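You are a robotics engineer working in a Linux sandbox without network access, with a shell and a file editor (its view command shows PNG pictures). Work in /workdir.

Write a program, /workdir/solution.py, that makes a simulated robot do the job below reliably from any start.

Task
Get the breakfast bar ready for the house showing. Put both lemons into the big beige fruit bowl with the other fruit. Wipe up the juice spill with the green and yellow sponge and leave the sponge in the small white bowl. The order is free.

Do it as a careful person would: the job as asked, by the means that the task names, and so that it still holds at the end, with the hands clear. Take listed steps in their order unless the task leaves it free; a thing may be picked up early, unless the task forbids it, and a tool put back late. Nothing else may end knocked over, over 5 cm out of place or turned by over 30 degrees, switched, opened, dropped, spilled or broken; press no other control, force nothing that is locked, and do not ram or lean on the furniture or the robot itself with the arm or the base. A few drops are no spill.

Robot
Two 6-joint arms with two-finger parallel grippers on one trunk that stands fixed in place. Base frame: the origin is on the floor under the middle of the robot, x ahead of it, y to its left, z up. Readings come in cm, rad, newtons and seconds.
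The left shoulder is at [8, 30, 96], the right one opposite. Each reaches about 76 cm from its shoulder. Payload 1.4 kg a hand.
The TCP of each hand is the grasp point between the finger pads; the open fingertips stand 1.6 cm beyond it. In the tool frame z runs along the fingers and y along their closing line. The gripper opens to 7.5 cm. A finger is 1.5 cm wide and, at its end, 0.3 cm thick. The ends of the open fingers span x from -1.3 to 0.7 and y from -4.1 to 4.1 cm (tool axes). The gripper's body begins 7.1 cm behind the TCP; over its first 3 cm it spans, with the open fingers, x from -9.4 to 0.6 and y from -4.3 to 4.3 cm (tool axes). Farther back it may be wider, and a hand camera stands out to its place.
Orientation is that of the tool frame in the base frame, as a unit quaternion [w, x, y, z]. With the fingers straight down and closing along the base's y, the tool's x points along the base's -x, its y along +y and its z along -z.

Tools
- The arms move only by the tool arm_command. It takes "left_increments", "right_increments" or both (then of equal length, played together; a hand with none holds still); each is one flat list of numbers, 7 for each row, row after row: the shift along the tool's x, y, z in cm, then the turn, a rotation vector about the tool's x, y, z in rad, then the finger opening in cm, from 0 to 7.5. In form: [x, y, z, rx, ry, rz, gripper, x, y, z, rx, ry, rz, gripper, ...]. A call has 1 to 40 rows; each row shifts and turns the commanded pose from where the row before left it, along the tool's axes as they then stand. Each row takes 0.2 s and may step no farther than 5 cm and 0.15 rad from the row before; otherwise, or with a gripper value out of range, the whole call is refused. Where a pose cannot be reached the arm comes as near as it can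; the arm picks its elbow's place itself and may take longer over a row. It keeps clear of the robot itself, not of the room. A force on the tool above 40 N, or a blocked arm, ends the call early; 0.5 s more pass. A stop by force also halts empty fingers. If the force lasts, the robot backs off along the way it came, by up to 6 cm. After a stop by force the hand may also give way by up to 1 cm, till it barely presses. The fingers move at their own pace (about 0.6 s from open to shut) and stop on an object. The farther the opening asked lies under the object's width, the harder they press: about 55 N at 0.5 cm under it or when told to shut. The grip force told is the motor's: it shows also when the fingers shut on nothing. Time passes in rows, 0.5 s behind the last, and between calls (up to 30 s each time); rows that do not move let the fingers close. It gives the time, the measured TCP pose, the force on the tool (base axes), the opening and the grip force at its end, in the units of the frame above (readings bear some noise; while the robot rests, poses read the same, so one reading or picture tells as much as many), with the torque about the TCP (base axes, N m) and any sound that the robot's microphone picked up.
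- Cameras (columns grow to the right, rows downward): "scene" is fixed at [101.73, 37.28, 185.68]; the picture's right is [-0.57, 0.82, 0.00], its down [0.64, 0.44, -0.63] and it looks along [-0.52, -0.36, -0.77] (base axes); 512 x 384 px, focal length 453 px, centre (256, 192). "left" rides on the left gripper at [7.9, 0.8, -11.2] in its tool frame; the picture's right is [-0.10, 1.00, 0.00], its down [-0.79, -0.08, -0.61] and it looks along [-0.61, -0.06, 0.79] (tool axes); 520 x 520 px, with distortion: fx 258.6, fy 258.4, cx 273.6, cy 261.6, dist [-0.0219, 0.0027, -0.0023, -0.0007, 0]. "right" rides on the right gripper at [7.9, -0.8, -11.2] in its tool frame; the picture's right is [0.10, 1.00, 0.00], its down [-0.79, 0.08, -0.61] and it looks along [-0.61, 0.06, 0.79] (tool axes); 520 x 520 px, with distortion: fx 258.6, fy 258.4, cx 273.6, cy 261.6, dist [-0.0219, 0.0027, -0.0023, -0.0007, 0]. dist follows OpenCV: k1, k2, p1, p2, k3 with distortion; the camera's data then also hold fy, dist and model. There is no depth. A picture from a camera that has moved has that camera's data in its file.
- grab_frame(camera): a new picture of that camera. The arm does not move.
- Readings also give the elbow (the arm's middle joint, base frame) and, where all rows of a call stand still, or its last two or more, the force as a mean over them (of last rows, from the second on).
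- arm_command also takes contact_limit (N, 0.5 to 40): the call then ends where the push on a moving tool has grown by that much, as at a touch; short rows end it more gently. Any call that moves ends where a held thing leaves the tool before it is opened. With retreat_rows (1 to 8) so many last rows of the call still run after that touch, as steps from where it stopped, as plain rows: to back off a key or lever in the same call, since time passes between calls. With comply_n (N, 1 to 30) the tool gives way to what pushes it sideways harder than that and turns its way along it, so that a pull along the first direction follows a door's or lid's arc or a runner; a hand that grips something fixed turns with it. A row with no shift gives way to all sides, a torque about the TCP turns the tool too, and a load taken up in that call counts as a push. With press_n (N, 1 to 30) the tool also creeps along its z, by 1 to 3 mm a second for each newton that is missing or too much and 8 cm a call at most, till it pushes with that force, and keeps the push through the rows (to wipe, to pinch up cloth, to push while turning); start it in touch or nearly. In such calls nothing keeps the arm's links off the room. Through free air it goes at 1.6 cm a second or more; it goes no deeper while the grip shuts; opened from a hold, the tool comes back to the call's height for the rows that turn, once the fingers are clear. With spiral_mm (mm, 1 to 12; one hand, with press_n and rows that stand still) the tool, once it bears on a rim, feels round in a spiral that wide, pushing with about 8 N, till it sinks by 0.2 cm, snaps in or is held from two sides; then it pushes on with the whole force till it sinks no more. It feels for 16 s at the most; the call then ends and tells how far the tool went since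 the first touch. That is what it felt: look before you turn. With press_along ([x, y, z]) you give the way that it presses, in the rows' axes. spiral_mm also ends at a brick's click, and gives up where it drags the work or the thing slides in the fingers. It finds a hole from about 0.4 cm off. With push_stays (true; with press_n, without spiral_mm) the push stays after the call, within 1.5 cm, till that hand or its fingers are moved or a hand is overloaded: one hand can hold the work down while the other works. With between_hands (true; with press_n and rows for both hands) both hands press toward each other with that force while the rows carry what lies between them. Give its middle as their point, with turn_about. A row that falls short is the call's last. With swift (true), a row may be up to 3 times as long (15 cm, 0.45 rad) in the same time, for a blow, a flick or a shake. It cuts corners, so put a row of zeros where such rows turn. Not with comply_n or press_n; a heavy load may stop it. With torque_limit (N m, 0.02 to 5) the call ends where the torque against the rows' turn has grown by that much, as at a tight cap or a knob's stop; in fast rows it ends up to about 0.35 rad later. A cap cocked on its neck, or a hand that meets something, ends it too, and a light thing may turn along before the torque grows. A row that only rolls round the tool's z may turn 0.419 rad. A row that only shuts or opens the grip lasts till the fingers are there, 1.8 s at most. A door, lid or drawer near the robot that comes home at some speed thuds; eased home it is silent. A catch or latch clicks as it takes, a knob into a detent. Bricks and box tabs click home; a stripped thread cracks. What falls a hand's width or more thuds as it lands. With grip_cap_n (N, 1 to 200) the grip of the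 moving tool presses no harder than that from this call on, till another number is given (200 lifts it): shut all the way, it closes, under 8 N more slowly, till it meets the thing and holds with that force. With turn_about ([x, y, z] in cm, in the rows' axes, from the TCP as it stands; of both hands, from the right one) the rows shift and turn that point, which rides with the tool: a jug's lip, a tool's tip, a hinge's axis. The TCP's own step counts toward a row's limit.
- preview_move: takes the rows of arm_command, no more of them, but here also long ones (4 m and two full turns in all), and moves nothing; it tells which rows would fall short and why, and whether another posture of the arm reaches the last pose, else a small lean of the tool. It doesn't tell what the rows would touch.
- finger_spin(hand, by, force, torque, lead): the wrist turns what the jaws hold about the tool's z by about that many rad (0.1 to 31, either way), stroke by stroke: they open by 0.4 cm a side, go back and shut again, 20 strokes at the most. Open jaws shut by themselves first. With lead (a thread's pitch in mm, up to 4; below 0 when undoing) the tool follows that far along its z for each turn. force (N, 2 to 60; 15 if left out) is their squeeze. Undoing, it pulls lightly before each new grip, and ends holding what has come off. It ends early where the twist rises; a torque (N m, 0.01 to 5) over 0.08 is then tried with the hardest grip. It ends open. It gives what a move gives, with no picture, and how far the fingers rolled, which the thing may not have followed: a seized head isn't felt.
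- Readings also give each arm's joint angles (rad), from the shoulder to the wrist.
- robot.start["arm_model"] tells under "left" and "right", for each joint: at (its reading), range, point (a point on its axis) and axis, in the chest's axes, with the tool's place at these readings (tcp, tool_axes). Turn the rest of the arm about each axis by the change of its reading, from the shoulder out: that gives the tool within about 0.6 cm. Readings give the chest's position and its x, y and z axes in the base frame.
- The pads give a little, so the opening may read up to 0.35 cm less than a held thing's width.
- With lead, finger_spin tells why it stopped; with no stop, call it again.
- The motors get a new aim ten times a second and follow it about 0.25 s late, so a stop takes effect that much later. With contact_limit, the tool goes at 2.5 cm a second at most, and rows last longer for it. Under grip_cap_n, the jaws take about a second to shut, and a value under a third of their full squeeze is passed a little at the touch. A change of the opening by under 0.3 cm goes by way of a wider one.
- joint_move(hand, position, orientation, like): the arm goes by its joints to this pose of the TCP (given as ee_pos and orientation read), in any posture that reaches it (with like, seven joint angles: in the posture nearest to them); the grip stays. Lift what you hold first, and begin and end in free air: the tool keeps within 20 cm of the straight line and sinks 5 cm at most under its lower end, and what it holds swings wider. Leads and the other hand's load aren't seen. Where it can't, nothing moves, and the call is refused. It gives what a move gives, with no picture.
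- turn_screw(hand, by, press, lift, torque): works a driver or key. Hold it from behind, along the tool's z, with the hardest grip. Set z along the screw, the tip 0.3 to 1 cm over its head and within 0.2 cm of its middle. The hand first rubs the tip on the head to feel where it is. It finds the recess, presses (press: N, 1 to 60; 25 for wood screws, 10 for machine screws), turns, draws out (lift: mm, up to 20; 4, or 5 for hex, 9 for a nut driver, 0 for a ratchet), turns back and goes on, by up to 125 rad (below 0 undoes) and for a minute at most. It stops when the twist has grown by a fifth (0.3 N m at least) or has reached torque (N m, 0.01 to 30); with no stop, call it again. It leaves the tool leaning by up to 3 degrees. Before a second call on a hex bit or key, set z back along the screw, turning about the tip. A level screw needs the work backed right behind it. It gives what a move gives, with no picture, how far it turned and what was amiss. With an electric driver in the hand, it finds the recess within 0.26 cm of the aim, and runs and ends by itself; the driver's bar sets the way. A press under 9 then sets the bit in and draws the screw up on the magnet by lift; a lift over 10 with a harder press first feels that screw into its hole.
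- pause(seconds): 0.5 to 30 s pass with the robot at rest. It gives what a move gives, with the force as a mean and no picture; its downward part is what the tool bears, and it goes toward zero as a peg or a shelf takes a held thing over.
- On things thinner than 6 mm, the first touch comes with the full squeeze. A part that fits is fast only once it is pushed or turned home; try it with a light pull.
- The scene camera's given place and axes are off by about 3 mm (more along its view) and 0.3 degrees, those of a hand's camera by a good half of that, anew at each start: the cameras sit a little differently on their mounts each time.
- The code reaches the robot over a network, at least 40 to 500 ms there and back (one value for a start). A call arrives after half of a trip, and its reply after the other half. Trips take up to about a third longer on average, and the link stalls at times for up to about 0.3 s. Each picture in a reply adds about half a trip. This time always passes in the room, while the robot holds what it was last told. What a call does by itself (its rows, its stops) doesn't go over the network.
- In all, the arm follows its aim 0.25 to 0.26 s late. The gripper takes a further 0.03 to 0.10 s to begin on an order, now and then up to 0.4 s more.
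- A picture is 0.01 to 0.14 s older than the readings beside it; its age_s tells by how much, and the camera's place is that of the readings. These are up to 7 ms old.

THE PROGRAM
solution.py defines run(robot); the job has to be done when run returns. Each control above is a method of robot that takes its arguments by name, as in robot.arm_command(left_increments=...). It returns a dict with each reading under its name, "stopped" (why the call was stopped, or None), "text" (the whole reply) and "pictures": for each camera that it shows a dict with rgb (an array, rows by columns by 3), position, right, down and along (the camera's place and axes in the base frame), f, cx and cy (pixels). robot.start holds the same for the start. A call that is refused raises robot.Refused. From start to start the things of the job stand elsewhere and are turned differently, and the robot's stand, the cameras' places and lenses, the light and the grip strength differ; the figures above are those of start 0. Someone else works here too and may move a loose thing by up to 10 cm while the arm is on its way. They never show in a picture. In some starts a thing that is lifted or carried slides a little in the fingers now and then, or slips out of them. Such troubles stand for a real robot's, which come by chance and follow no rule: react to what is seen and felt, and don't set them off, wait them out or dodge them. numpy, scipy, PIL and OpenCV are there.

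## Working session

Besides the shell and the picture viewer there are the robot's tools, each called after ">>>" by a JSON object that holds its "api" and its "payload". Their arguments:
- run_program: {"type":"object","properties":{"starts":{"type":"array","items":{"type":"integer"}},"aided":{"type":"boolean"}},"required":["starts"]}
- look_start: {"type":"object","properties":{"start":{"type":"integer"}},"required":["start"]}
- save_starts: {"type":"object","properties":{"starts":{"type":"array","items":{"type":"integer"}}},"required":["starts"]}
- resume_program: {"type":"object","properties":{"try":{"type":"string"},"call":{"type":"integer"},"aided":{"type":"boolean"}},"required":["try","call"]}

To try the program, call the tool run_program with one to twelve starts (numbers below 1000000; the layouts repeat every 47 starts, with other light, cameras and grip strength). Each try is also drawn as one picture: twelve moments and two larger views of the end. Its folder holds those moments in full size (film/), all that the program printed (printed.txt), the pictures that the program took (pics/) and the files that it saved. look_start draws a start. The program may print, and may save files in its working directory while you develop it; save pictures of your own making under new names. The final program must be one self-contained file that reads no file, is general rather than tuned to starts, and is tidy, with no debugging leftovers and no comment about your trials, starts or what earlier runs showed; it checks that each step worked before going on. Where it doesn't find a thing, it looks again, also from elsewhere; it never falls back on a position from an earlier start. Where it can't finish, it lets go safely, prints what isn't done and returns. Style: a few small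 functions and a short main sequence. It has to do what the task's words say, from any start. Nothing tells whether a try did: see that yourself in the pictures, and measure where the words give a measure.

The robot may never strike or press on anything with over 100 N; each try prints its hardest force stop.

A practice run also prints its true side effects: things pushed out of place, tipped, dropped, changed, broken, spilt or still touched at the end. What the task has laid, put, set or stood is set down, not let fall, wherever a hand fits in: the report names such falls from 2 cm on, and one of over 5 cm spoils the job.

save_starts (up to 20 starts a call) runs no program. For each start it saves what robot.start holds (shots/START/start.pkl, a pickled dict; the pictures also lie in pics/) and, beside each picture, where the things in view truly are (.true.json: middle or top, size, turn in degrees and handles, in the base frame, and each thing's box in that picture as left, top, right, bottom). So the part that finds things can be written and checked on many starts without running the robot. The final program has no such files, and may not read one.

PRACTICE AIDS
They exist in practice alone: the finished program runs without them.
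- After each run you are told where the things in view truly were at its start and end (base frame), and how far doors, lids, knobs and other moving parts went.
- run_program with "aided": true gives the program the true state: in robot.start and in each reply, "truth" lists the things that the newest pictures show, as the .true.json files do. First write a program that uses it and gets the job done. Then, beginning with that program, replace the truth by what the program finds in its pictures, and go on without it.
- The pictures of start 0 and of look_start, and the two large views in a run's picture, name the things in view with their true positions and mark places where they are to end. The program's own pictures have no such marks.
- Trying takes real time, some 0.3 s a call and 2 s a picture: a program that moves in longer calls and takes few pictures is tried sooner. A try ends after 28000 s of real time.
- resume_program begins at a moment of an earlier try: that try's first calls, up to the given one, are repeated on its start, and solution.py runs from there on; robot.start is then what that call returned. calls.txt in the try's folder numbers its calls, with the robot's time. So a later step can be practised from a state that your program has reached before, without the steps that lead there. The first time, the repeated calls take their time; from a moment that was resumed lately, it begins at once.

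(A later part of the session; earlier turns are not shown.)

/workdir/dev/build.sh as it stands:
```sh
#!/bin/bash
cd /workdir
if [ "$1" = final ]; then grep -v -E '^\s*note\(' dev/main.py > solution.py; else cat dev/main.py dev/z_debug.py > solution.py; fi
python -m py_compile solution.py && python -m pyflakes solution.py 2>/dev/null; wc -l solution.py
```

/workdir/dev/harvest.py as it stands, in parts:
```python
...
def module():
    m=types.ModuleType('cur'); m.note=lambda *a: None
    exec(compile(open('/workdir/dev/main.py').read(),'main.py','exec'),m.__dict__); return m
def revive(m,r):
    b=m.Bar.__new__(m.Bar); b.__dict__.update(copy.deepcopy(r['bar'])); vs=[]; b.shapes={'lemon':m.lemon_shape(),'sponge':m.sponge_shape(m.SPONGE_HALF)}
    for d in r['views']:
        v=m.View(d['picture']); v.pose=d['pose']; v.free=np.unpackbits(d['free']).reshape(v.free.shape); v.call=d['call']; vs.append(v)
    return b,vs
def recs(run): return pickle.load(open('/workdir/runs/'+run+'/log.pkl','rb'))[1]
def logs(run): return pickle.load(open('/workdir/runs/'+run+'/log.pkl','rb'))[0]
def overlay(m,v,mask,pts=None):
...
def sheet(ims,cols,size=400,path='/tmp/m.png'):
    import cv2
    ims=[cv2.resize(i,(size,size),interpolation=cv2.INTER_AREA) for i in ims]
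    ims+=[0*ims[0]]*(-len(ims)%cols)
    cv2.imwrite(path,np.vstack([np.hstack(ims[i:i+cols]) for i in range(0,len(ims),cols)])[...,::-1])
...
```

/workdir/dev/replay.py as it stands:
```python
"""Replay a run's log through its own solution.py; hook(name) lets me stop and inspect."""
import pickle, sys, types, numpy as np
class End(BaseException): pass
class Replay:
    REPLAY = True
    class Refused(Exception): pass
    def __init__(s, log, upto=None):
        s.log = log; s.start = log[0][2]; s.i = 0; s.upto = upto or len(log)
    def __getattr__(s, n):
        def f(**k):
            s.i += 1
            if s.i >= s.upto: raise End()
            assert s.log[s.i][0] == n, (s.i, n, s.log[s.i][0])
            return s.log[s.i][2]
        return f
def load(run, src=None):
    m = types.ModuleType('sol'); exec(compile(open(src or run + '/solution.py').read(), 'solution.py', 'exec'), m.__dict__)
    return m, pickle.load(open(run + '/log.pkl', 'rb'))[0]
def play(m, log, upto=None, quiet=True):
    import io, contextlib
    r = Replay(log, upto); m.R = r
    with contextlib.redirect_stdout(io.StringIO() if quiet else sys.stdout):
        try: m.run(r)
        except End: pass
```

```bash
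cd /workdir && sed -n 800,1120p dev/main.py
```

```text
            if load is not None:
                gaps = arm.bar.clearance(placed(ways, load)).min(0)
                totals[part] += 5 * lack(gaps, 0) ** 2 + barred(gaps < -0.5)
    best = cheapest(totals, trouble)[0]
    note("plan", costs[best], totals[best], poses[best, :3, 3], "y", poses[best, :3, 1], "z", poses[best, :3, 2], "gap", arm.bar.clearance(placed(poses[best], hand_balls(opening))))
    return poses[best]


def lemon_grasp(arm, lemon):
    """The grasp across a lemon's waist that has the most room."""
    poses = pose(lemon[:3, 3], arm.attitudes(lemon[:3, 3], 0.1)) @ pose([0.3, 0, 0])
    closing = poses[:, :3, 1]
    costs = (12 * (closing @ lemon[:3, 0]) ** 2 + 6 * closing[:, 2] ** 2 + 2 * (poses[:, 2, 2] + 0.85) ** 2
             + 0.1 * arm.joints(poses)[:, 5] ** 2)
    return roomiest(arm, poses, costs + barred(costs > 6), OPEN, "there is no way to grip the lemon")


def lemon_release(arm):
    """The tool pose that lays the held lemon into a low hollow between the fruit."""
    bar, steps = arm.bar, span(14.5, 0.25)
    rests = rest_heights(bar, bar.dishes["fruit bowl"] + grid(steps, steps, [0]), LEMON_RADIUS, bar.fruit)
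    heights = rests[:, 2].reshape(len(steps), -1)
    hollows = rests[(heights == ndimage.minimum_filter(heights, 17)).ravel() & (rests[:, 2] < TOP + 14.5)]
    hollows = hollows[np.argsort(norm(hollows - arm.base, axis=1))[:8]]
    note("hollows", (hollows - bar.dishes["fruit bowl"]).round(1).tolist())
    shifts = grid(span(0.8, 0.8), span(0.8, 0.8), [0.1, 0.6, 1.2, 2, 3])
    aims = (hollows[:, None] + shifts)[:, :, None]
    poses = pose(aims, arm.attitudes(bar.dishes["fruit bowl"], 0.25)) @ pose(-arm.hold[:3, 3])
    costs = (norm(shifts, axis=1)[:, None] ** 2 + 0.15 * (hollows[:, 2, None, None] - TOP - 11) ** 2
             + 4 * poses[..., 2, 1] ** 2 + 2 * (poses[..., 2, :3] @ arm.hold[:3, 0]) ** 2)
    level = abs(poses[..., 2, 1]) < 0.6
    return roomiest(arm, poses[level], costs[level], loosened(arm), "there is no room in the fruit bowl", arm.load())


def sponge_holds(half):
    """Poses of the sponge in the tool frame, for grips across its width with more and more lean."""
    leans = np.arange(0.2, 1.0, 0.06)
    heights = half[2] - 2.25 + 1.6 * np.cos(leans) + 0.7 * np.sin(leans)
    return np.linalg.inv(pose(heights[:, None] * UP, turn("Y", -leans[:, None]) @ FINGERS_DOWN))


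def zigzag(arm, hold, heading):
    """Tool poses that lead the sponge flat to and fro over the spill, as near as the room allows, and their cost."""
    spill, sponge = arm.bar.spill, arm.bar.shapes["sponge"]
    balls = np.vstack([hand_balls(sponge.grip), placed(hold, sponge.balls)])
    frame = pose(spill.mean(0), arm.facing(spill.mean(0)) @ turn("Z", heading))
    low, high = np.percentile(placed(np.linalg.inv(frame), spill), [0, 100], axis=0)
    size = np.maximum((high - low) / 2 + [0, 0.7, 0], [3, 2, 0])
    lanes = np.linspace(-1, 1, 2 + int(1.4 * size[1] / sponge.half[1]))
    aims = (low + high) / 2 + size * [(end * (-1) ** i, lane, 0) for i, lane in enumerate(lanes) for end in (-1, 0, 1)]

    def tools(spots):
        return frame @ pose(spots) @ np.linalg.inv(hold)

    steps = span(10, 0.7)
    spots = grid(steps, steps, sponge.half[2:])
    gaps = arm.bar.clearance(arm.body(tools(spots), balls), floor=0)
    free = (gaps > 0.7) & arm.reaches(tools(spots), 0.5) & arm.reaches(backed(tools(spots), 7), 0.5)
    costs = (3 * (((spots - aims[:, None]) / sponge.half)[..., :2] ** 4).sum(-1) + 0.5 * lack(gaps, 2) ** 2
             + barred(~main_parts(free.reshape(len(steps), -1), 0.5).ravel()))
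    corners = spots[costs.argmin(1)]
    between = arm.bar.clearance(arm.body(tools(np.linspace(corners[:-1], corners[1:], 8)), balls), floor=0)
    return tools(corners), costs.min(1).mean() + 0.2 * heading ** 2 + barred(between.min() < 0.2)


def strokes(arm, hold):
    """The cheapest zigzag of all headings, and its cost."""
    return min((zigzag(arm, hold, heading) for heading in span(1.2, 0.15)), key=lambda plan: plan[1])


def sponge_grasp(arm, sponge):
    """The grasp from which the sponge can also be led flat over the spill."""
    half = arm.bar.shapes["sponge"].half
    holds = sponge_holds(half)
    camera_heights = placed(np.linalg.inv(holds), CAMERA[None])[:, 0, 2] + half[2]
    costs = (holds[:, 2, 2] + 0.85) ** 2 + 0.3 * lack(camera_heights, 6) ** 2
    if len(arm.bar.spill):
        costs += [strokes(arm, hold)[1] for hold in holds]
    turns = grid([0, np.pi], span(0.2, 0.1), span(0.2, 0.1))
    poses = sponge @ pose([0, 0, 0], turn("ZXZ", turns))[:, None] @ np.linalg.inv(holds)
    costs = costs + 60 * norm(turns[:, 1:], axis=1, keepdims=True) ** 2
    return roomiest(arm, poses.reshape(-1, 4, 4), costs.ravel(), OPEN, "there is no way to grip the sponge")


def sponge_release(arm):
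    """The tool pose that lays the held sponge flat and low into the small bowl."""
    foot = arm.bar.dishes["small bowl"]
    shifts = grid(span(1, 1), span(1, 1), arm.held.half[2] + np.arange(2.4, 5, 0.5))[:, None]
    poses = pose(foot + shifts, arm.attitudes(foot, 0.2)) @ pose(-arm.hold[:3, 3])
    costs = shifts[..., 2] + 0.4 * norm(shifts[..., :2], axis=-1) ** 2 - 3 * (poses[..., 2, :3] @ arm.hold[:3, 2]) ** 2
    level = abs(poses[..., 2, 1]) < 0.3
    return roomiest(arm, poses[level], costs[level], loosened(arm), "there is no room in the small bowl", arm.load())


def loosened(arm):
    """The opening that just frees the held thing."""
    return min(OPEN, arm.opening + (1.2 if arm.held.name == "lemon" else 3.5))


# ---------------------------------------------------------------- taking and setting down

def check_bowls(bar, views, needed=None):
    """Trouble if a bowl has been moved, or if the needed one is not to be seen."""
    for name, foot in list(bar.dishes.items()):
        places = [] if name == "plate" else find_dish(bar, views, name, within=13)
        if norm(bar.dishes[name] - foot) > 1.3 or (name == needed and not places):
            bar.last_seen[name] = places
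            raise Trouble(f"the {name} is no longer where it was")


def approach(arm, goal, bowl=None):
    """Stop short of a pose, and check from there how the load sits and where the bowls stand."""
    arm.travel(backed(goal, 7))
    view = arm.look()
    if arm.held:
        seen = fit_outline(arm.bar, [view], arm.held, [arm.tool() @ arm.hold], [0.5, 0.5, 0.5, 0.01, 0.05, 0.05], tolerance=0.17)
        if seen is not None:
            note("hold", arm.hold[:3, 3], (np.linalg.inv(arm.tool()) @ seen)[:3, 3])
            arm.hold[[0, 2], 3] = (np.linalg.inv(arm.tool()) @ seen)[[0, 2], 3]
    check_bowls(arm.bar, [view.blank_out(placed(arm.tool(), arm.load())), arm.bar.scene_view()], bowl)
    return view


def squared(hold):
    """A thing's pose in the tool frame once the pads have centred it and set it square."""
    return pose(hold[:3, 3] * [1, 0, 1], turn("Y", np.arctan2(hold[0, 2], hold[2, 2])))


def take(arm, shape, thing, grasp, play):
    """Come up to a thing, aim again by the hand camera, grip it and lift it."""
    others = [other[:3, 3] for other in arm.bar.loose[shape.name]]
    arm.bar.last_seen[shape.name] = [thing[:3, 3], *others]
    arm.bar.use(arm)
    for distance in (4, 0):
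        view = approach(arm, grasp) if distance else arm.look()
        seen = fit_outline(arm.bar, [view], shape, [thing], play, others)
        if seen is None or norm((seen - thing)[:3, 3]) > 1.5:
            raise Trouble(f"the {shape.name} is no longer where it was")
        thing, grasp = seen, pose((seen - thing)[:3, 3]) @ grasp
        if arm.reach(backed(grasp, distance), limit=2 + distance / 4) > 1.1:
            raise Trouble(f"the hand is held up on its way to the {shape.name}")
    arm.set_grip(shape.grip)
    if not arm.gripping:
        arm.set_grip(OPEN)
        raise Trouble(f"the fingers missed the {shape.name}")
    arm.held, arm.hold, arm.taken_at = shape, squared(np.linalg.inv(arm.tool()) @ thing), grasp
    arm.bar.last_seen[shape.name] = others
    arm.reach(backed(grasp, 7))


def take_lemon(bar):
    """Pick up the nearest lemon that a hand can grip."""
    find(bar, search(bar, "lemon", 3), "plate")
    lemons = bar.loose["lemon"]
    choices = [(arm, lemon) for arm in bar.arms for lemon in lemons]
    for arm, lemon in sorted(choices, key=lambda choice: norm(choice[1][:3, 3] - choice[0].base)):
        bar.loose["lemon"] = [other for other in lemons if other is not lemon]
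        try:
            grasp = lemon_grasp(arm, lemon)
        except Trouble:
            continue
        return take(arm, bar.shapes["lemon"], lemon, grasp, [0.3, 0.3, 0.3, 0.01, 0.02, 0.02])
    raise Trouble("neither hand can grip the lemon")


def take_sponge(bar):
    search(bar, "sponge")
    sponge = bar.loose["sponge"].pop()
    goal = bar.spill.mean(0) if len(bar.spill) else bar.dishes["small bowl"]
    arm = min(bar.arms, key=lambda arm: max(norm(goal - arm.base), norm(sponge[:3, 3] - arm.base)))
    take(arm, bar.shapes["sponge"], sponge, sponge_grasp(arm, sponge), [0.3, 0.3, 0.3, 0.003, 0.003, 0.02])


def set_down(arm, release, bowl=None):
    """Lower the held thing to where a tool pose was to bring it, open the fingers and draw back."""
    planned = arm.hold[:3, 3].copy()
    approach(arm, release, bowl)
    release = release @ pose(planned - arm.hold[:3, 3])
    arm.reach(backed(release, 2.5), limit=3)
    arm.reach(release, limit=0.8, step=0.5)
    check_bowls(arm.bar, [arm.bar.scene_view()])
    opening, arm.held = loosened(arm), None
    arm.set_grip(opening)
    arm.reach(backed(release, 7))
    arm.set_grip(OPEN)


def wipe(arm, depth):
    """Lead the held sponge over the spill and back again; the soft arm presses it by aiming a depth too low."""
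    path, cost = strokes(arm, arm.hold)
    note("strokes", np.arccos(-arm.hold[2, 2]), cost, path[0, :3, 1], str((placed(path, arm.hold[None, :3, 3])[:, 0, :2] - arm.bar.spill.mean(0)[:2]).round(1).tolist()).replace(" ", ""))
    if np.isinf(cost):
        set_down(arm, arm.taken_at)
        raise Trouble("the spill cannot be reached with this grip")
    approach(arm, path[0])
    arm.reach(backed(path[0], 2), limit=3)
    arm.bar.wipes += 1
    pressed = pose(-depth * UP) @ path
    arm.follow(arm.joints(np.array([path[0], *pressed, *pressed[::-1], path[0], backed(path[0], 7)])), step=1.2)


# ---------------------------------------------------------------- the job
# Each step looks at how things stand, and either says that it is done or does one round of work.

def get_ready(bar):
    """Raise the hands, calibrate each on its side of the fruit bowl, and note what stands where."""
    find(bar, [bar.scene], "fruit bowl")
    for arm in bar.arms:
        arm.rise()
    if not find(bar, [bar.scene, bar.scene_view()], "fruit bowl"):
        search(bar, "fruit bowl")
    views = []
    for arm in bar.arms:
        bar.use(arm)
        views += arm.look_at(bar.dishes["fruit bowl"] + [-8, 30 * arm.side, 0], 12, 3)
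    views.append(bar.scene_view())
    for name in ("small bowl", "plate", "lemon", "sponge", "spill"):
        find(bar, views, name)
    return all(arm.calibrated for arm in bar.arms)


def put_away_lemons(bar):
    count = find_fruit(bar, search(bar, "fruit bowl"))
    if not bar.arm.held:
        if count == 2 and not any(find(bar, bar.look_at(place), "lemon") for place in bar.last_seen["lemon"]):
            return True
        take_lemon(bar)
    set_down(bar.arm, lemon_release(bar.arm), "fruit bowl")
    return False


def wipe_up_spill(bar):
    if bar.wipes:
        views = bar.look_at(bar.spill.mean(0), radius=6)
        unseen = ~np.any([view.sees(bar, bar.spill) & ~view.at(view.masks["glare"], bar.spill) for view in views], 0)
        wet = wet_points(bar, views)
        note("left over", unseen.sum(), len(wet), (cdist(wet, bar.spill).min(1) < 4).sum())
        bar.spill = np.vstack([bar.spill[unseen], wet[cdist(wet, bar.spill).min(1) < 4]])
        if len(bar.spill) < 4:
            return True
    elif not bar.arm.held:
        search(bar, "small bowl")
        search(bar, "spill")
    if not bar.arm.held:
        take_sponge(bar)
    wipe(bar.arm, min(1.2 + bar.wipes, 3.5))
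    return False


def put_away_sponge(bar):
    if not bar.arm.held:
        places = find(bar, search(bar, "small bowl"), "sponge")
        if any(norm(place - bar.dishes["small bowl"] - 4 * UP) < 2.5 for place in places):
            return True
        take_sponge(bar)
    elif not bar.last_seen["small bowl"]:
        search(bar, "small bowl")
    set_down(bar.arm, sponge_release(bar.arm), "small bowl")
    return False


def free_hands(bar):
    """Put back what a hand still holds, and draw both hands away from the things."""
    if bar.arm.held:
        set_down(bar.arm, bar.arm.taken_at)
    for arm in bar.arms:
        arm.park()
    return True


def persist(bar, step, rounds=12):
    """Repeat a step till it is done; after trouble the working hand first backs off."""
    troubled = False
    while rounds > 0:
        rounds -= 1
        try:
            note("=====", step.__name__)
            if troubled:
                troubled = False
                with suppress(Trouble):
                    bar.arm.back_off()
            if step(bar):
                return True
        except (Trouble, bar.robot.Refused, ValueError, LookupError, cv2.error) as trouble:
            print("Trouble:", trouble)
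            note("" if isinstance(trouble, Trouble) else __import__("traceback").format_exc())
            troubled = True
            rounds -= 4 if isinstance(trouble, Missing) else 0
    return False


def run(robot):
    bar = Bar(robot)
    ready = persist(bar, get_ready, 3)
    lemons = ready and persist(bar, put_away_lemons)
    free = persist(bar, free_hands, 3)
    spill = ready and free and persist(bar, wipe_up_spill)
    sponge = ready and free and persist(bar, put_away_sponge)
    free = persist(bar, free_hands, 3)
    parts = {"both lemons in the fruit bowl": lemons, "spill wiped up": spill,
             "sponge in the small bowl": sponge, "hands clear": free}
    for part, done in parts.items():
        print("Done:" if done else "NOT DONE:", part)
```

```bash
cd /workdir && dev/build.sh && cat dev/show.sh && cat dev/y_fault.py
```

```text
1163 solution.py
#!/bin/bash
# brief: show.sh 011 ; detail: show.sh 011_start3 full
for d in /workdir/runs/$1*; do echo "## $(basename $d)"
if [ -n "$2" ]; then grep -v -E "calib|jump|grab_fr|ball fruit| true |pause|^#|^\s*$" $d/printed.txt | cut -c1-200
else grep -E "FAULT|Trouble|NOT DONE|Error|File|left over|sound|heard" $d/printed.txt | cut -c1-200; fi; done


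# ---- fault injection: (thing, calling function, nth such call, share of rows before the drop)
import inspect
SETS = [
 [('lemon','take',1,0.8), ('sponge','approach',1,0.6)],
 [('lemon','approach',1,0.3), ('sponge','wipe',3,0.5)],
 [('lemon','approach',2,0.5), ('sponge','look_at',2,0.7)],
 [('lemon','approach',1,0.7), ('sponge','look_at',3,0.8)],
 [('lemon','approach',2,0.9), ('sponge','approach',2,0.8)],
 [('lemon','approach',2,0.2), ('sponge','look_at',4,0.6)],
]
_send = Arm.send
def send(self, rows, **k):
    if 'faults' not in G:
        i = int(np.sum(self.robot.start['pictures']['scene']['rgb'])) % len(SETS)
        G['faults'] = [list(f) for f in SETS[i]]; print('FAULTS', SETS[i])
    if self.held:
        caller = [f.function for f in inspect.stack() if f.function in ('take','approach','wipe','look_at','set_down')]
        for f in G['faults']:
            if caller and f[0] == self.held.name and f[1] == caller[0]:
                f[2] -= 1
                if f[2] == 0:
                    rows = [list(r) for r in rows][:36]; i = int(f[3] * len(rows)); g = rows[0][6]
                    rows += [[0] * 6 + [g] for _ in range(max(0, i + 4 - len(rows)))]
                    for r in rows[i:i + 3]: r[6] = 7.5
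                    print('FAULT now', f[:2], self.tool()[:3, 3])
                    self.robot.arm_command(**self.order(rows)); self.robot.pause(seconds=1.0)
                    rows = [[0] * 6 + [g]]
    return _send(self, rows, **k)
Arm.send = send
```

>>> {"api": "run_program", "payload": {"starts": [49,96,54,61,4,6], "aided": true}}

```text
start 49: the program ran to its end; ended at 350 s after 157 calls; force stops 0; side effects: none; picture: runs/017_start49/film.png
truly, at the start (base frame, cm): lemon middle [55.2, 38.7, 96.2], turned 63.0 degrees; fruit bowl middle [67.0, 6.0, 100.5], turned 90.0 degrees; lemon middle [64.5, 36.8, 95.8], turned 140.0 degrees; sponge middle [46.5, -19.4, 94.1]; cereal bowl middle [48.4, -38.2, 95.9], turned 13.0 degrees; side plate middle [61.0, 36.0, 93.5], turned 90.0 degrees; orange middle [59.2, -0.5, 101.8], turned 22.0 degrees
truly, at the end (base frame, cm): lemon middle [56.5, 13.2, 104.6], turned 64.0 degrees; fruit bowl middle [67.0, 6.0, 100.5], turned 90.0 degrees; lemon middle [55.4, 4.7, 103.2], turned -29.0 degrees; sponge middle [48.4, -38.3, 96.5]; cereal bowl middle [48.4, -38.2, 95.9], turned 13.0 degrees; side plate middle [61.0, 36.0, 93.5], turned 90.0 degrees; orange middle [62.9, 15.1, 101.6], turned -52.0 degrees; apple middle [59.4, 8.8, 100.0], turned -152.0 degrees

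start 96: the program ran to its end; ended at 363 s after 164 calls; force stops 0; side effects: none; picture: runs/017_start96/film.png
truly, at the start (base frame, cm): lemon middle [55.2, 38.7, 96.2], turned 63.0 degrees; fruit bowl middle [67.0, 6.0, 100.5], turned 90.0 degrees; lemon middle [64.5, 36.8, 95.8], turned 140.0 degrees; sponge middle [46.5, -19.4, 94.1]; cereal bowl middle [48.4, -38.2, 95.9], turned 13.0 degrees; side plate middle [61.0, 36.0, 93.5], turned 90.0 degrees; orange middle [59.2, -0.5, 101.8], turned 22.0 degrees
truly, at the end (base frame, cm): lemon middle [56.5, 13.3, 104.2], turned 52.0 degrees; fruit bowl middle [67.0, 6.0, 100.5], turned 90.0 degrees; lemon middle [54.8, 4.3, 103.2], turned 128.0 degrees; sponge middle [48.5, -38.3, 96.5]; cereal bowl middle [48.4, -38.2, 95.9], turned 13.0 degrees; side plate middle [61.0, 36.0, 93.5], turned 90.0 degrees; orange middle [63.0, 15.2, 101.6], turned -50.0 degrees; apple middle [59.4, 8.8, 100.0], turned -152.0 degrees

start 54: the program ran to its end; ended at 432 s after 157 calls; force stops 0; side effects: none; picture: runs/017_start54/film.png
truly, at the start (base frame, cm): lemon middle [55.2, 38.7, 96.2], turned 63.0 degrees; fruit bowl middle [67.0, 6.0, 100.5], turned 90.0 degrees; lemon middle [64.5, 36.8, 95.8], turned 140.0 degrees; sponge middle [53.7, -19.4, 94.1]; cereal bowl middle [53.5, -34.0, 95.9], turned 97.0 degrees; side plate middle [61.0, 36.0, 93.5], turned 90.0 degrees; orange middle [59.2, -0.5, 101.8], turned 22.0 degrees
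truly, at the end (base frame, cm): lemon middle [55.9, 12.5, 104.9], turned 54.0 degrees; fruit bowl middle [67.0, 6.0, 100.5], turned 90.0 degrees; lemon middle [59.6, 17.3, 106.5], turned 33.0 degrees; sponge middle [53.9, -34.3, 96.6]; cereal bowl middle [53.5, -34.0, 95.9], turned 97.0 degrees; side plate middle [61.0, 36.0, 93.5], turned 90.0 degrees; orange middle [62.9, 15.1, 101.6], turned -53.0 degrees; apple middle [59.3, 8.7, 100.0], turned -152.0 degrees

start 61: the program ran to its end; ended at 411 s after 171 calls; force stops 0; side effects: none; picture: runs/017_start61/film.png
truly, at the start (base frame, cm): lemon middle [55.2, 33.7, 96.2], turned 63.0 degrees; fruit bowl middle [67.0, 1.0, 100.5], turned 90.0 degrees; lemon middle [64.5, 31.8, 95.8], turned 140.0 degrees; sponge middle [53.9, -24.8, 94.1]; cereal bowl middle [51.9, -38.6, 95.9], turned -12.0 degrees; side plate middle [61.0, 31.0, 93.5], turned 90.0 degrees; orange middle [59.2, -5.5, 101.8], turned 22.0 degrees; orange middle [62.8, 10.1, 101.6], turned -53.0 degrees; apple middle [59.3, 3.7, 100.0], turned -152.0 degrees; orange middle [65.9, 5.4, 97.7], turned 90.0 degrees; orange middle [63.5, -1.5, 97.5], turned 132.0 degrees
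truly, at the end (base frame, cm): lemon middle [56.3, 7.9, 104.5], turned 57.0 degrees; fruit bowl middle [67.0, 1.0, 100.5], turned 90.0 degrees; lemon middle [61.1, 13.3, 106.7], turned 66.0 degrees; sponge middle [51.8, -38.8, 96.6]; cereal bowl middle [51.8, -39.0, 95.9], turned -17.0 degrees; side plate middle [61.0, 31.0, 93.5], turned 90.0 degrees; orange middle [59.1, -5.5, 101.8], turned 22.0 degrees; orange middle [62.9, 10.1, 101.6], turned -53.0 degrees

start 4: the program ran to its end; ended at 349 s after 162 calls; force stops 0; side effects: lemon was let fall 2 cm into its place; picture: runs/017_start4/film.png
truly, at the start (base frame, cm): lemon middle [55.2, 38.7, 96.2], turned 63.0 degrees; fruit bowl middle [67.0, 6.0, 100.5], turned 90.0 degrees; lemon middle [64.5, 36.8, 95.8], turned 140.0 degrees; sponge middle [47.7, -19.1, 94.1]; cereal bowl middle [51.6, -38.4, 95.9], turned -15.0 degrees; side plate middle [61.0, 36.0, 93.5], turned 90.0 degrees; orange middle [59.2, -0.5, 101.8], turned 22.0 degrees
truly, at the end (base frame, cm): lemon middle [56.4, 13.0, 104.5], turned 71.0 degrees; fruit bowl middle [67.0, 6.0, 100.5], turned 90.0 degrees; lemon middle [55.0, 4.7, 103.2], turned 104.0 degrees; sponge middle [51.9, -38.2, 96.6]; cereal bowl middle [51.6, -38.4, 95.9], turned -15.0 degrees; side plate middle [61.0, 36.0, 93.5], turned 90.0 degrees; orange middle [63.0, 15.1, 101.6], turned -52.0 degrees; apple middle [59.4, 8.8, 100.0], turned -153.0 degrees

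start 6: the program ran to its end; ended at 372 s after 157 calls; force stops 0; side effects: none; picture: runs/017_start6/film.png
truly, at the start (base frame, cm): lemon middle [55.2, 43.7, 96.2], turned 63.0 degrees; fruit bowl middle [67.0, 11.0, 100.5], turned 90.0 degrees; lemon middle [64.5, 41.8, 95.8], turned 140.0 degrees; sponge middle [50.2, -23.1, 94.1]; cereal bowl middle [58.9, -42.7, 95.9], turned -134.0 degrees; side plate middle [61.0, 41.0, 93.5], turned 90.0 degrees
truly, at the end (base frame, cm): lemon middle [56.4, 18.1, 104.4], turned 58.0 degrees; fruit bowl middle [67.0, 11.0, 100.5], turned 90.0 degrees; lemon middle [60.1, 22.9, 106.5], turned 63.0 degrees; sponge middle [59.1, -42.7, 96.5]; cereal bowl middle [58.9, -42.7, 95.9], turned -134.0 degrees; side plate middle [61.0, 41.0, 93.5], turned 90.0 degrees; orange middle [63.0, 20.2, 101.6], turned -52.0 degrees; apple middle [59.4, 13.8, 100.0], turned -153.0 degrees; orange middle [66.0, 15.4, 97.7], turned 89.0 degrees; orange middle [59.1, 4.5, 101.8], turned 22.0 degrees
```

```bash
cd /workdir && dev/show.sh 017 && python dev/wview.py runs/017_* ; cat dev/wview.py | head -40; grep -h "left the tool" runs/017*/printed.txt | cut -c1-260
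```

```text
## 017_start4
    left over 0 0 0
## 017_start49
    left over 0 0 0
## 017_start54
    left over 0 0 0
## 017_start6
    left over 0 0 0
## 017_start61
    left over 0 2 2
Trouble: the small bowl is no longer where it was
Trouble: the small bowl is no longer where it was
## 017_start96
    left over 0 0 0
import sys; sys.path.insert(0,'/workdir/dev')
from harvest import *
import cv2
from scipy import ndimage
m=module(); rows=[]
def top(v,c,img,R=11,px=220):
    g=m.grid(np.linspace(R,-R,px),np.linspace(R,-R,px),[0]).reshape(px,px,3)+c
    return cv2.remap(img,v.project(g).astype(np.float32),None,cv2.INTER_LINEAR),g
for run in sys.argv[1:]:
    rs=[r for r in recs(run) if r['fn']=='wet_points']
    c=[r for r in rs if r["bar"]["held"]][0]["bar"]["spill"].mean(0); ims=[]
    for r in rs[-2:]:
        b,vs=revive(m,r)
        for v in vs:
            im,g=top(v,c,v.rgb); M=v.at(v.masks['spill'],g)>0; S=v.sees(b,g)
            im[M&~ndimage.binary_erosion(M)]=(255,0,255); im[~S]=im[~S]*0.6; ims.append(im)
    rows.append(np.hstack((ims+[0*ims[0]]*6)[:6]))
cv2.imwrite('/tmp/m.png',np.vstack(rows)[...,::-1])
#123 r n=1 t=272.3 [47.27, -19.61, 94.59] F[3.7, 0.6, 1.8] o=4.43 g=6.4 stopped in row 1 (right hand): the held thing left the tool; the commanded pose is now the measured one
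#123 r n=1 t=331.9 [54.23, -19.78, 94.26] F[4.7, 1.9, 2.4] o=4.48 g=5.6 stopped in row 1 (right hand): the held thing left the tool; the commanded pose is now the measured one
#127 r n=1 t=277.6 [47.2, -19.45, 94.34] F[1.3, 0.3, 2.1] o=4.12 g=9.6 stopped in row 1 (right hand): the held thing left the tool; the commanded pose is now the measured one
#129 r n=8 t=280.3 [47.37, -19.44, 94.57] F[4.5, 1.9, 0.9] o=4.43 g=6.4 stopped in row 2 (right hand): the held thing left the tool; the commanded pose is now the measured oneTraceback (most recent call last):
  File "/workdir/dev/wview.py", line 10, in <module>
    rs=[r for r in recs(run) if r['fn']=='wet_points']
                   ~~~~^^^^^
  File "/workdir/dev/harvest.py", line 35, in recs
    def recs(run): return pickle.load(open('/workdir/runs/'+run+'/log.pkl','rb'))[1]
                                      ~~~~^^^^^^^^^^^^^^^^^^^^^^^^^^^^^^^^^^^^^^
FileNotFoundError: [Errno 2] No such file or directory: '/workdir/runs/runs/017_start4/log.pkl'
```

```bash
cd /workdir && python dev/wview.py 017_start4 017_start49 017_start54 017_start6 017_start61 017_start96; dev/show.sh 017_start61 full | tail -80
```

```text
    look [64.52 31.64 95.91] side [-0.67  0.35  0.66] -0.66
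    look [64.52 31.64 95.91] side [-0.65 -0.38  0.66] -0.66
    look [64.52 31.64 95.91] side [-0.36 -0.16  0.92] -0.32
    ball lemon [65.  32.  95.4] 0.57
    fit lemon [64.42 31.63 95.93] [ 0.79  0.62 -0.03] 258 [0.06 0.09 0.15] [-0.62  0.29  0.53 -0.    0.04 -0.33]
    dish plate [61.  30.8 92.5] 1.16 4
    plan 0.13 0.25 [64.27 31.5  95.71] y [-0.61  0.79 -0.08] z [ 0.62  0.41 -0.67] gap 0.8
    dish fruit bowl [67.4  1.2 92.5] 1.03 2
    dish small bowl [ 51.6 -38.6  92.5] 1.23 2
    fit lemon [64.42 31.63 95.93] [ 0.78  0.62 -0.04] 138 [0.06 0.1  0.13] [ 0. -0.  0. -0.  0.  0.]
    fit lemon [64.28 31.82 95.89] [ 0.78  0.61 -0.14] 147 [0.03 0.07 0.15] [-0.    0.24 -0.04 -0.    0.11 -0.  ]
    hollows [[-7.2, 11.8, 14.2], [-12.0, -1.2, 11.0], [2.5, 10.8, 9.3], [0.5, -0.2, 9.7], [-3.8, -11.2, 10.6], [9.8, 0.0, 7.9], [7.5, -6.8, 8.1]]
    plan 3.73 4.4 [ 60.39  12.8  107.89] y [0.23 0.96 0.13] z [ 0.84 -0.13 -0.52] gap 0.53
    fit lemon [ 56.74  13.65 114.93] [ 0.97 -0.22  0.07] 105 [0.12 0.18 0.38] [ 0.01  0.23 -0.16  0.   -0.01  0.  ]
    dish fruit bowl [67.4  1.2 92.5] 1.05 2
    dish small bowl [ 51.6 -38.6  92.5] 1.23 2
    dish fruit bowl [67.6  1.  92.5] 1.04 1
    dish small bowl [ 51.6 -38.6  92.5] 1.23 1
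    ===== put_away_lemons
    look [ 67.     1.   101.92] side [-0.71  0.    0.7 ] -0.51
    look [ 67.     1.   101.92] side [-0.48  0.62  0.62] -0.44
    dish fruit bowl [66.8  0.8 92.5] 0.88 3
    ball lemon [ 56.6    7.8  104.33] 0.61
    ball lemon [ 61.4   13.   106.88] 0.42
    ===== free_hands
    ===== wipe_up_spill
    look [ 51.6  -38.4   96.52] side [-0.2   0.19  0.96] -0.77
    look [ 51.6  -38.4   96.52] side [-0.52 -0.28  0.81] -0.6
    dish small bowl [ 51.6 -38.6  92.5] 1.31 3
    look [ 66.35 -25.2   92.5 ] side [-0.7   0.04  0.71] -0.71
    look [ 66.35 -25.2   92.5 ] side [-0.58 -0.51  0.63] -0.4
    spill 688 [array([ 66.34, -25.22,  92.5 ])] [ 8.1 11.4  0. ]
    look [ 53.7  -24.84  93.97] side [-0.21 -0.18  0.96] -0.77
    look [ 53.7  -24.84  93.97] side [-0.72  0.01  0.7 ] -0.7
    fit sponge [ 53.66 -24.81  94.09] [-1.   -0.02  0.01] 316 [0.05 0.08 0.16] [-1.06  0.01  0.01 -0.01 -0.01  0.02]
    plan 3.5 3.8 [ 53.67 -24.72  94.99] y [-0.02  1.   -0.09] z [ 0.75 -0.05 -0.66] gap 0.68
    dish fruit bowl [67.2  0.8 92.5] 0.89 2
    dish small bowl [ 51.8 -38.8  92.5] 1.22 2
    fit sponge [ 53.71 -24.84  94.17] [-1.   -0.01  0.01] 216 [0.04 0.06 0.11] [-0.04  0.03  0.08 -0.   -0.   -0.01]
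    fit sponge [ 53.71 -24.79  94.18] [-1.   -0.    0.02] 231 [0.05 0.07 0.1 ] [-0.   -0.05  0.   -0.   -0.01 -0.  ]
    strokes 0.88 1.58 [0.07 1.   0.  ] [[-1.7,-4.8],[-1.7,-4.8],[2.5,-4.4],[2.5,-3.7],[-0.2,-2.8],[-2.9,-1.9],[-4.1,1.7],[0.1,1.4],[2.1,0.5],[1.5,2.0],[-1.2,2.9],[-6.0,3.9]]
    fit sponge [ 61.43 -29.98 101.86] [ 0.98 -0.21  0.01] 223 [0.05 0.08 0.18] [-0.01 -0.43 -0.17  0.05  0.02 -0.14]
    hold [0.93 0.   0.56] [ 1.07 -0.43  0.67]
    dish fruit bowl [67.   0.4 92.5] 0.89 2
    dish small bowl [ 51.6 -38.6  92.5] 1.15 2
    ===== wipe_up_spill
    look [ 66.34 -25.22  92.5 ] side [-0.8  -0.06  0.59] -0.59
    look [ 66.34 -25.22  92.5 ] side [-0.6  -0.53  0.6 ] -0.4
    left over 0 2 2
    ===== put_away_sponge
    plan 0.98 0.98 [ 51.72 -38.5   97.73] y [-0.59  0.8  -0.01] z [ 0.63  0.46 -0.63] gap 1.09
    fit sponge [ 49.73 -40.39 101.62] [ 0.83  0.56 -0.01] 203 [0.08 0.2  0.52] [-0.02  0.09 -0.12 -0.    0.01 -0.05]
    dish fruit bowl [67.2  0.8 92.5] 0.83 2
    dish small bowl [ 52.6 -37.2  92.5] 0.68 2
Trouble: the small bowl is no longer where it was
    ===== put_away_sponge
    plan 0.98 0.98 [ 52.68 -37.33  97.73] y [0.83 0.56 0.01] z [ 0.44 -0.64 -0.63] gap 1.09
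    fit sponge [ 50.89 -34.59 101.59] [ 0.51 -0.86 -0.03] 219 [0.05 0.09 0.22] [-0.02 -0.13 -0.21  0.09  0.01 -0.07]
    hold [1.07 0.   0.67] [ 1.25 -0.14  0.78]
    dish fruit bowl [67.6  1.  92.5] 0.96 2
    dish small bowl [ 51.4 -38.8  92.5] 1.09 2
Trouble: the small bowl is no longer where it was
    ===== put_away_sponge
    plan 0.98 0.98 [ 51.49 -38.96  97.94] y [0.85 0.53 0.01] z [ 0.41 -0.66 -0.63] gap 1.2
    fit sponge [ 50.28 -35.97 102.3 ] [ 0.46 -0.89 -0.  ] 218 [0.05 0.09 0.2 ] [ 0.02 -0.12  0.1   0.08  0.01 -0.09]
    hold [1.25 0.   0.78] [ 1.15 -0.12  0.73]
    dish fruit bowl [67.6  1.  92.5] 0.98 2
    dish small bowl [ 51.8 -39.2  92.5] 1.06 2
    dish fruit bowl [67.6  1.  92.5] 1.04 1
    dish small bowl [ 51.6 -39.2  92.5] 1.07 1
    ===== put_away_sponge
    look [ 51.4  -38.8   96.52] side [-0.32  0.3   0.9 ] -0.71
    look [ 51.4  -38.8   96.52] side [-0.41 -0.29  0.87] -0.67
    dish small bowl [ 51.6 -38.8  92.5] 1.18 3
    fit sponge [ 51.53 -38.91  96.85] [-0.49  0.87  0.04] 226 [0.06 0.09 0.15] [-0.01 -0.55  0.37 -0.05 -0.04 -0.01]
    ===== free_hands
Done: both lemons in the fruit bowl
Done: spill wiped up
Done: sponge in the small bowl
Done: hands clear
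```

View /tmp/m.png

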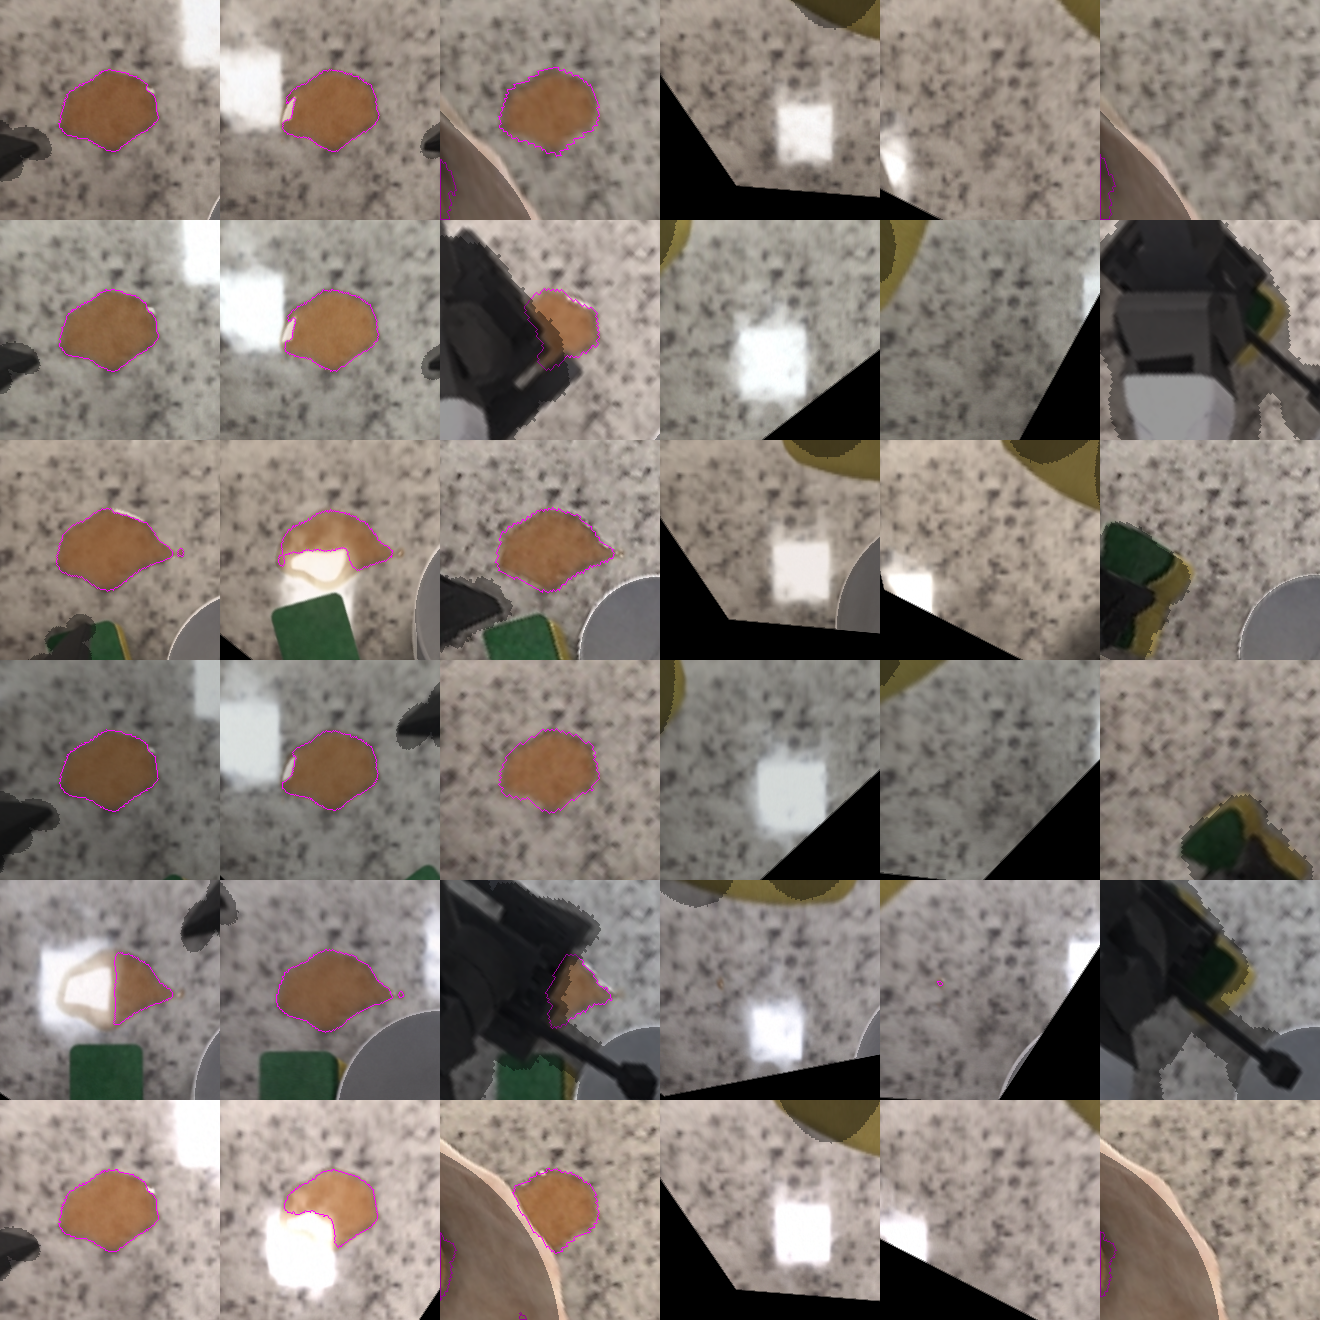

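```bash
cd /workdir && cat dev/fview.py dev/harvest.py; python - <<'E'
import sys; sys.path.insert(0,'/workdir/dev')
from harvest import *
m=module()
for i,r in enumerate([r for r in recs('017_start61') if r['fn']=='find_dish']):
    print(i,r['args'],r['result'],[v['call'] for v in r['views']])
E
```

```text
import sys; sys.path.insert(0,'/workdir/dev')
from harvest import *
m=module(); run=sys.argv[1]; fn=sys.argv[2]; mask=sys.argv[3]
rs=[r for r in recs(run) if r['fn']==fn]; ims=[]
print([r['bar']['call'] for r in rs])
for i in sys.argv[4:]:
    r=rs[int(i)]; b,vs=revive(m,r)
    ims+=[overlay(m,v,mask,r['fruit'][:,:3] if fn=='find_fruit' else None) for v in vs]
sheet(ims,min(len(ims),3),460)
"""Replay a run and store the inputs of the finders for offline work."""
import sys; sys.path.insert(0,'/workdir/dev')
from replay import *
import copy, time
def harvest(run):
    m,log=load('/workdir/runs/'+run)
    rec=[]; B=[]
    init=m.Bar.__init__
    def bi(s,r): init(s,r); B.append(s)
    m.Bar.__init__=bi
    vi=m.View.__init__
    def v_init(s,p): vi(s,p); s.call=m.R.i; s.picture=p
    m.View.__init__=v_init
    def snap():
        b=B[0]; return dict(dishes=dict(b.dishes),edges=b.edges,fruit=b.fruit.copy(),spill=b.spill.copy(),held=b.arm.held and b.arm.held.name,tool=b.arm.tool(),loose=copy.deepcopy(b.loose),truth=log[m.R.i][2].get('truth'),call=m.R.i)
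    def sv(vs): return [dict(picture=v.picture,pose=v.pose.copy(),free=np.packbits(v.free),call=v.call) for v in vs]
    def wrap(name,vi):
        f0=getattr(m,name)
        def f(*a,**k):
            s=snap(); r=f0(*a,**k)
            rec.append(dict(fn=name,views=sv(a[vi]),args=[getattr(x,'name',x) for x in a[vi+1:]],result=r,bar=s,fruit=B[0].fruit.copy(),run=run)); return r
        setattr(m,name,f)
    for n,i in (('find_rim',0),('fit_outline',1),('find_lemons',1),('find_sponge',1),('wet_points',1),('find_fruit',1)): wrap(n,i)
    play(m,log)
    pickle.dump(rec,open('/workdir/runs/'+run+'/rec.pkl','wb'))
    print(run,len(rec),m.R.i,len(log))
def module():
    m=types.ModuleType('cur'); m.note=lambda *a: None
    exec(compile(open('/workdir/dev/main.py').read(),'main.py','exec'),m.__dict__); return m
def revive(m,r):
    b=m.Bar.__new__(m.Bar); b.__dict__.update(copy.deepcopy(r['bar'])); vs=[]; b.shapes={'lemon':m.lemon_shape(),'sponge':m.sponge_shape(m.SPONGE_HALF)}
    for d in r['views']:
        v=m.View(d['picture']); v.pose=d['pose']; v.free=np.unpackbits(d['free']).reshape(v.free.shape); v.call=d['call']; vs.append(v)
    return b,vs
def recs(run): return pickle.load(open('/workdir/runs/'+run+'/log.pkl','rb'))[1]
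def logs(run): return pickle.load(open('/workdir/runs/'+run+'/log.pkl','rb'))[0]
def overlay(m,v,mask,pts=None):
    import cv2
    im=v.rgb.copy(); M=v.masks[mask]
    im[M&~m.ndimage.binary_erosion(M)]=(255,0,255)
    im[v.free==0]=im[v.free==0]*0.6
    if pts is not None:
        for p in v.project(np.reshape(pts,(-1,3))): cv2.circle(im,p.clip(-9,999).astype(int).tolist(),1,(0,0,255),-1)
    out=np.zeros((520,520,3),np.uint8); out[:im.shape[0],:im.shape[1]]=im
    cv2.putText(out,str(v.call),(5,15),0,0.5,(0,255,255)); return out
def sheet(ims,cols,size=400,path='/tmp/m.png'):
    import cv2
    ims=[cv2.resize(i,(size,size),interpolation=cv2.INTER_AREA) for i in ims]
    ims+=[0*ims[0]]*(-len(ims)%cols)
    cv2.imwrite(path,np.vstack([np.hstack(ims[i:i+cols]) for i in range(0,len(ims),cols)])[...,::-1])
np.set_printoptions(precision=2,suppress=True,linewidth=200)
if __name__=='__main__':
    for r in sys.argv[1:]: harvest(r)
0 ['fruit bowl'] [array([67. ,  1. , 92.5])] [0]
1 ['fruit bowl'] [array([67. ,  1. , 92.5])] [0, 5]
2 ['small bowl'] [array([ 51.6, -38.4,  92.5])] [7, 9, 11, 14, 16, 18, 19]
3 ['plate'] [array([61. , 31. , 92.5])] [7, 9, 11, 14, 16, 18, 19]
4 ['fruit bowl'] [array([67. ,  1. , 92.5])] [21, 23, 24]
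5 ['plate'] [array([61. , 31. , 92.5])] [26, 28, 30, 31]
6 ['fruit bowl'] [array([67. ,  1. , 92.5])] [33, 34]
7 ['small bowl'] [array([ 51.6, -38.6,  92.5])] [33, 34]
8 ['fruit bowl'] [array([67. ,  1. , 92.5])] [45, 46]
9 ['small bowl'] [array([ 51.6, -38.6,  92.5])] [45, 46]
10 ['fruit bowl'] [array([67. ,  1. , 92.5])] [52]
11 ['small bowl'] [array([ 51.6, -38.8,  92.5])] [52]
12 ['fruit bowl'] [array([67. ,  1. , 92.5])] [60, 62, 63]
13 ['plate'] [array([61. , 30.8, 92.5])] [65, 67, 69, 70]
14 ['fruit bowl'] [array([67. ,  1. , 92.5])] [72, 73]
15 ['small bowl'] [array([ 51.6, -38.6,  92.5])] [72, 73]
16 ['fruit bowl'] [array([67. ,  1. , 92.5])] [83, 84]
17 ['small bowl'] [array([ 51.6, -38.6,  92.5])] [83, 84]
18 ['fruit bowl'] [array([67. ,  1. , 92.5])] [88]
19 ['small bowl'] [array([ 51.6, -38.6,  92.5])] [88]
20 ['fruit bowl'] [array([67. ,  1. , 92.5])] [96, 98, 99]
21 ['small bowl'] [array([ 51.6, -38.6,  92.5])] [102, 104, 105]
22 ['fruit bowl'] [array([67. ,  1. , 92.5])] [117, 118]
23 ['small bowl'] [array([ 51.8, -38.8,  92.5])] [117, 118]
24 ['fruit bowl'] [array([67. ,  1. , 92.5])] [130, 131]
25 ['small bowl'] [array([ 51.6, -38.6,  92.5])] [130, 131]
26 ['fruit bowl'] [array([67. ,  1. , 92.5])] [143, 144]
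27 ['small bowl'] [array([ 52.6, -37.2,  92.5])] [143, 144]
28 ['fruit bowl'] [array([67. ,  1. , 92.5])] [149, 150]
29 ['small bowl'] [array([ 51.4, -38.8,  92.5])] [149, 150]
30 ['fruit bowl'] [array([67. ,  1. , 92.5])] [154, 155]
31 ['small bowl'] [array([ 51.8, -39.2,  92.5])] [154, 155]
32 ['fruit bowl'] [array([67. ,  1. , 92.5])] [159]
33 ['small bowl'] [array([ 51.6, -39.2,  92.5])] [159]
34 ['small bowl'] [array([ 51.6, -38.8,  92.5])] [167, 169, 170]
```

```bash
cd /workdir && python - <<'E'
import sys; sys.path.insert(0,'/workdir/dev')
from harvest import *
m=module(); ims=[]
rs=[r for r in recs('017_start61') if r['fn']=='find_dish']
for i in (27,29,31):
    r=rs[i]; b,vs=revive(m,r)
    for v in vs: ims.append(overlay(m,v,'small bowl',r['result'][0]+7.35*m.RING+6.7*m.UP))
sheet(ims,2,520)
L=logs('017_start61')
for i,(n,k,r) in enumerate(L):
    t=r.get('truth')
    if t and i>100:
        for o in t:
            if 'cereal' in str(o): print(i,n,k if n=='grab_frame' else '',{a:o[a] for a in o if a in ('middle','turned','turn')})
E
```

```text
101 arm_command  {}
102 grab_frame {'camera': 'right'} {}
103 arm_command  {}
104 grab_frame {'camera': 'right'} {}
105 grab_frame {'camera': 'scene'} {}
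106 arm_command  {}
107 grab_frame {'camera': 'right'} {}
108 arm_command  {}
109 grab_frame {'camera': 'right'} {}
110 grab_frame {'camera': 'scene'} {}
111 arm_command  {}
112 grab_frame {'camera': 'right'} {}
113 arm_command  {}
114 grab_frame {'camera': 'right'} {}
115 grab_frame {'camera': 'scene'} {}
116 arm_command  {}
117 grab_frame {'camera': 'right'} {}
118 grab_frame {'camera': 'scene'} {}
119 arm_command  {}
120 arm_command  {}
121 arm_command  {}
122 grab_frame {'camera': 'right'} {}
123 arm_command  {}
124 arm_command  {}
125 arm_command  {}
126 pause  {}
127 arm_command  {}
128 arm_command  {}
129 arm_command  {}
130 grab_frame {'camera': 'right'} {}
131 grab_frame {'camera': 'scene'} {}
132 arm_command  {}
133 arm_command  {}
134 arm_command  {}
135 arm_command  {}
136 arm_command  {}
137 arm_command  {}
138 grab_frame {'camera': 'right'} {}
139 arm_command  {}
140 grab_frame {'camera': 'right'} {}
141 grab_frame {'camera': 'scene'} {}
142 arm_command  {}
143 grab_frame {'camera': 'right'} {}
144 grab_frame {'camera': 'scene'} {}
145 arm_command  {}
146 arm_command  {}
147 arm_command  {}
148 arm_command  {}
149 grab_frame {'camera': 'right'} {}
150 grab_frame {'camera': 'scene'} {}
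151 arm_command  {}
152 arm_command  {}
153 arm_command  {}
154 grab_frame {'camera': 'right'} {}
155 grab_frame {'camera': 'scene'} {}
156 arm_command  {}
157 arm_command  {}
158 arm_command  {}
159 grab_frame {'camera': 'scene'} {}
160 arm_command  {}
161 pause  {}
162 arm_command  {}
163 arm_command  {}
164 arm_command  {}
165 pause  {}
166 arm_command  {}
167 grab_frame {'camera': 'right'} {}
168 arm_command  {}
169 grab_frame {'camera': 'right'} {}
170 grab_frame {'camera': 'scene'} {}
171 arm_command  {}
```

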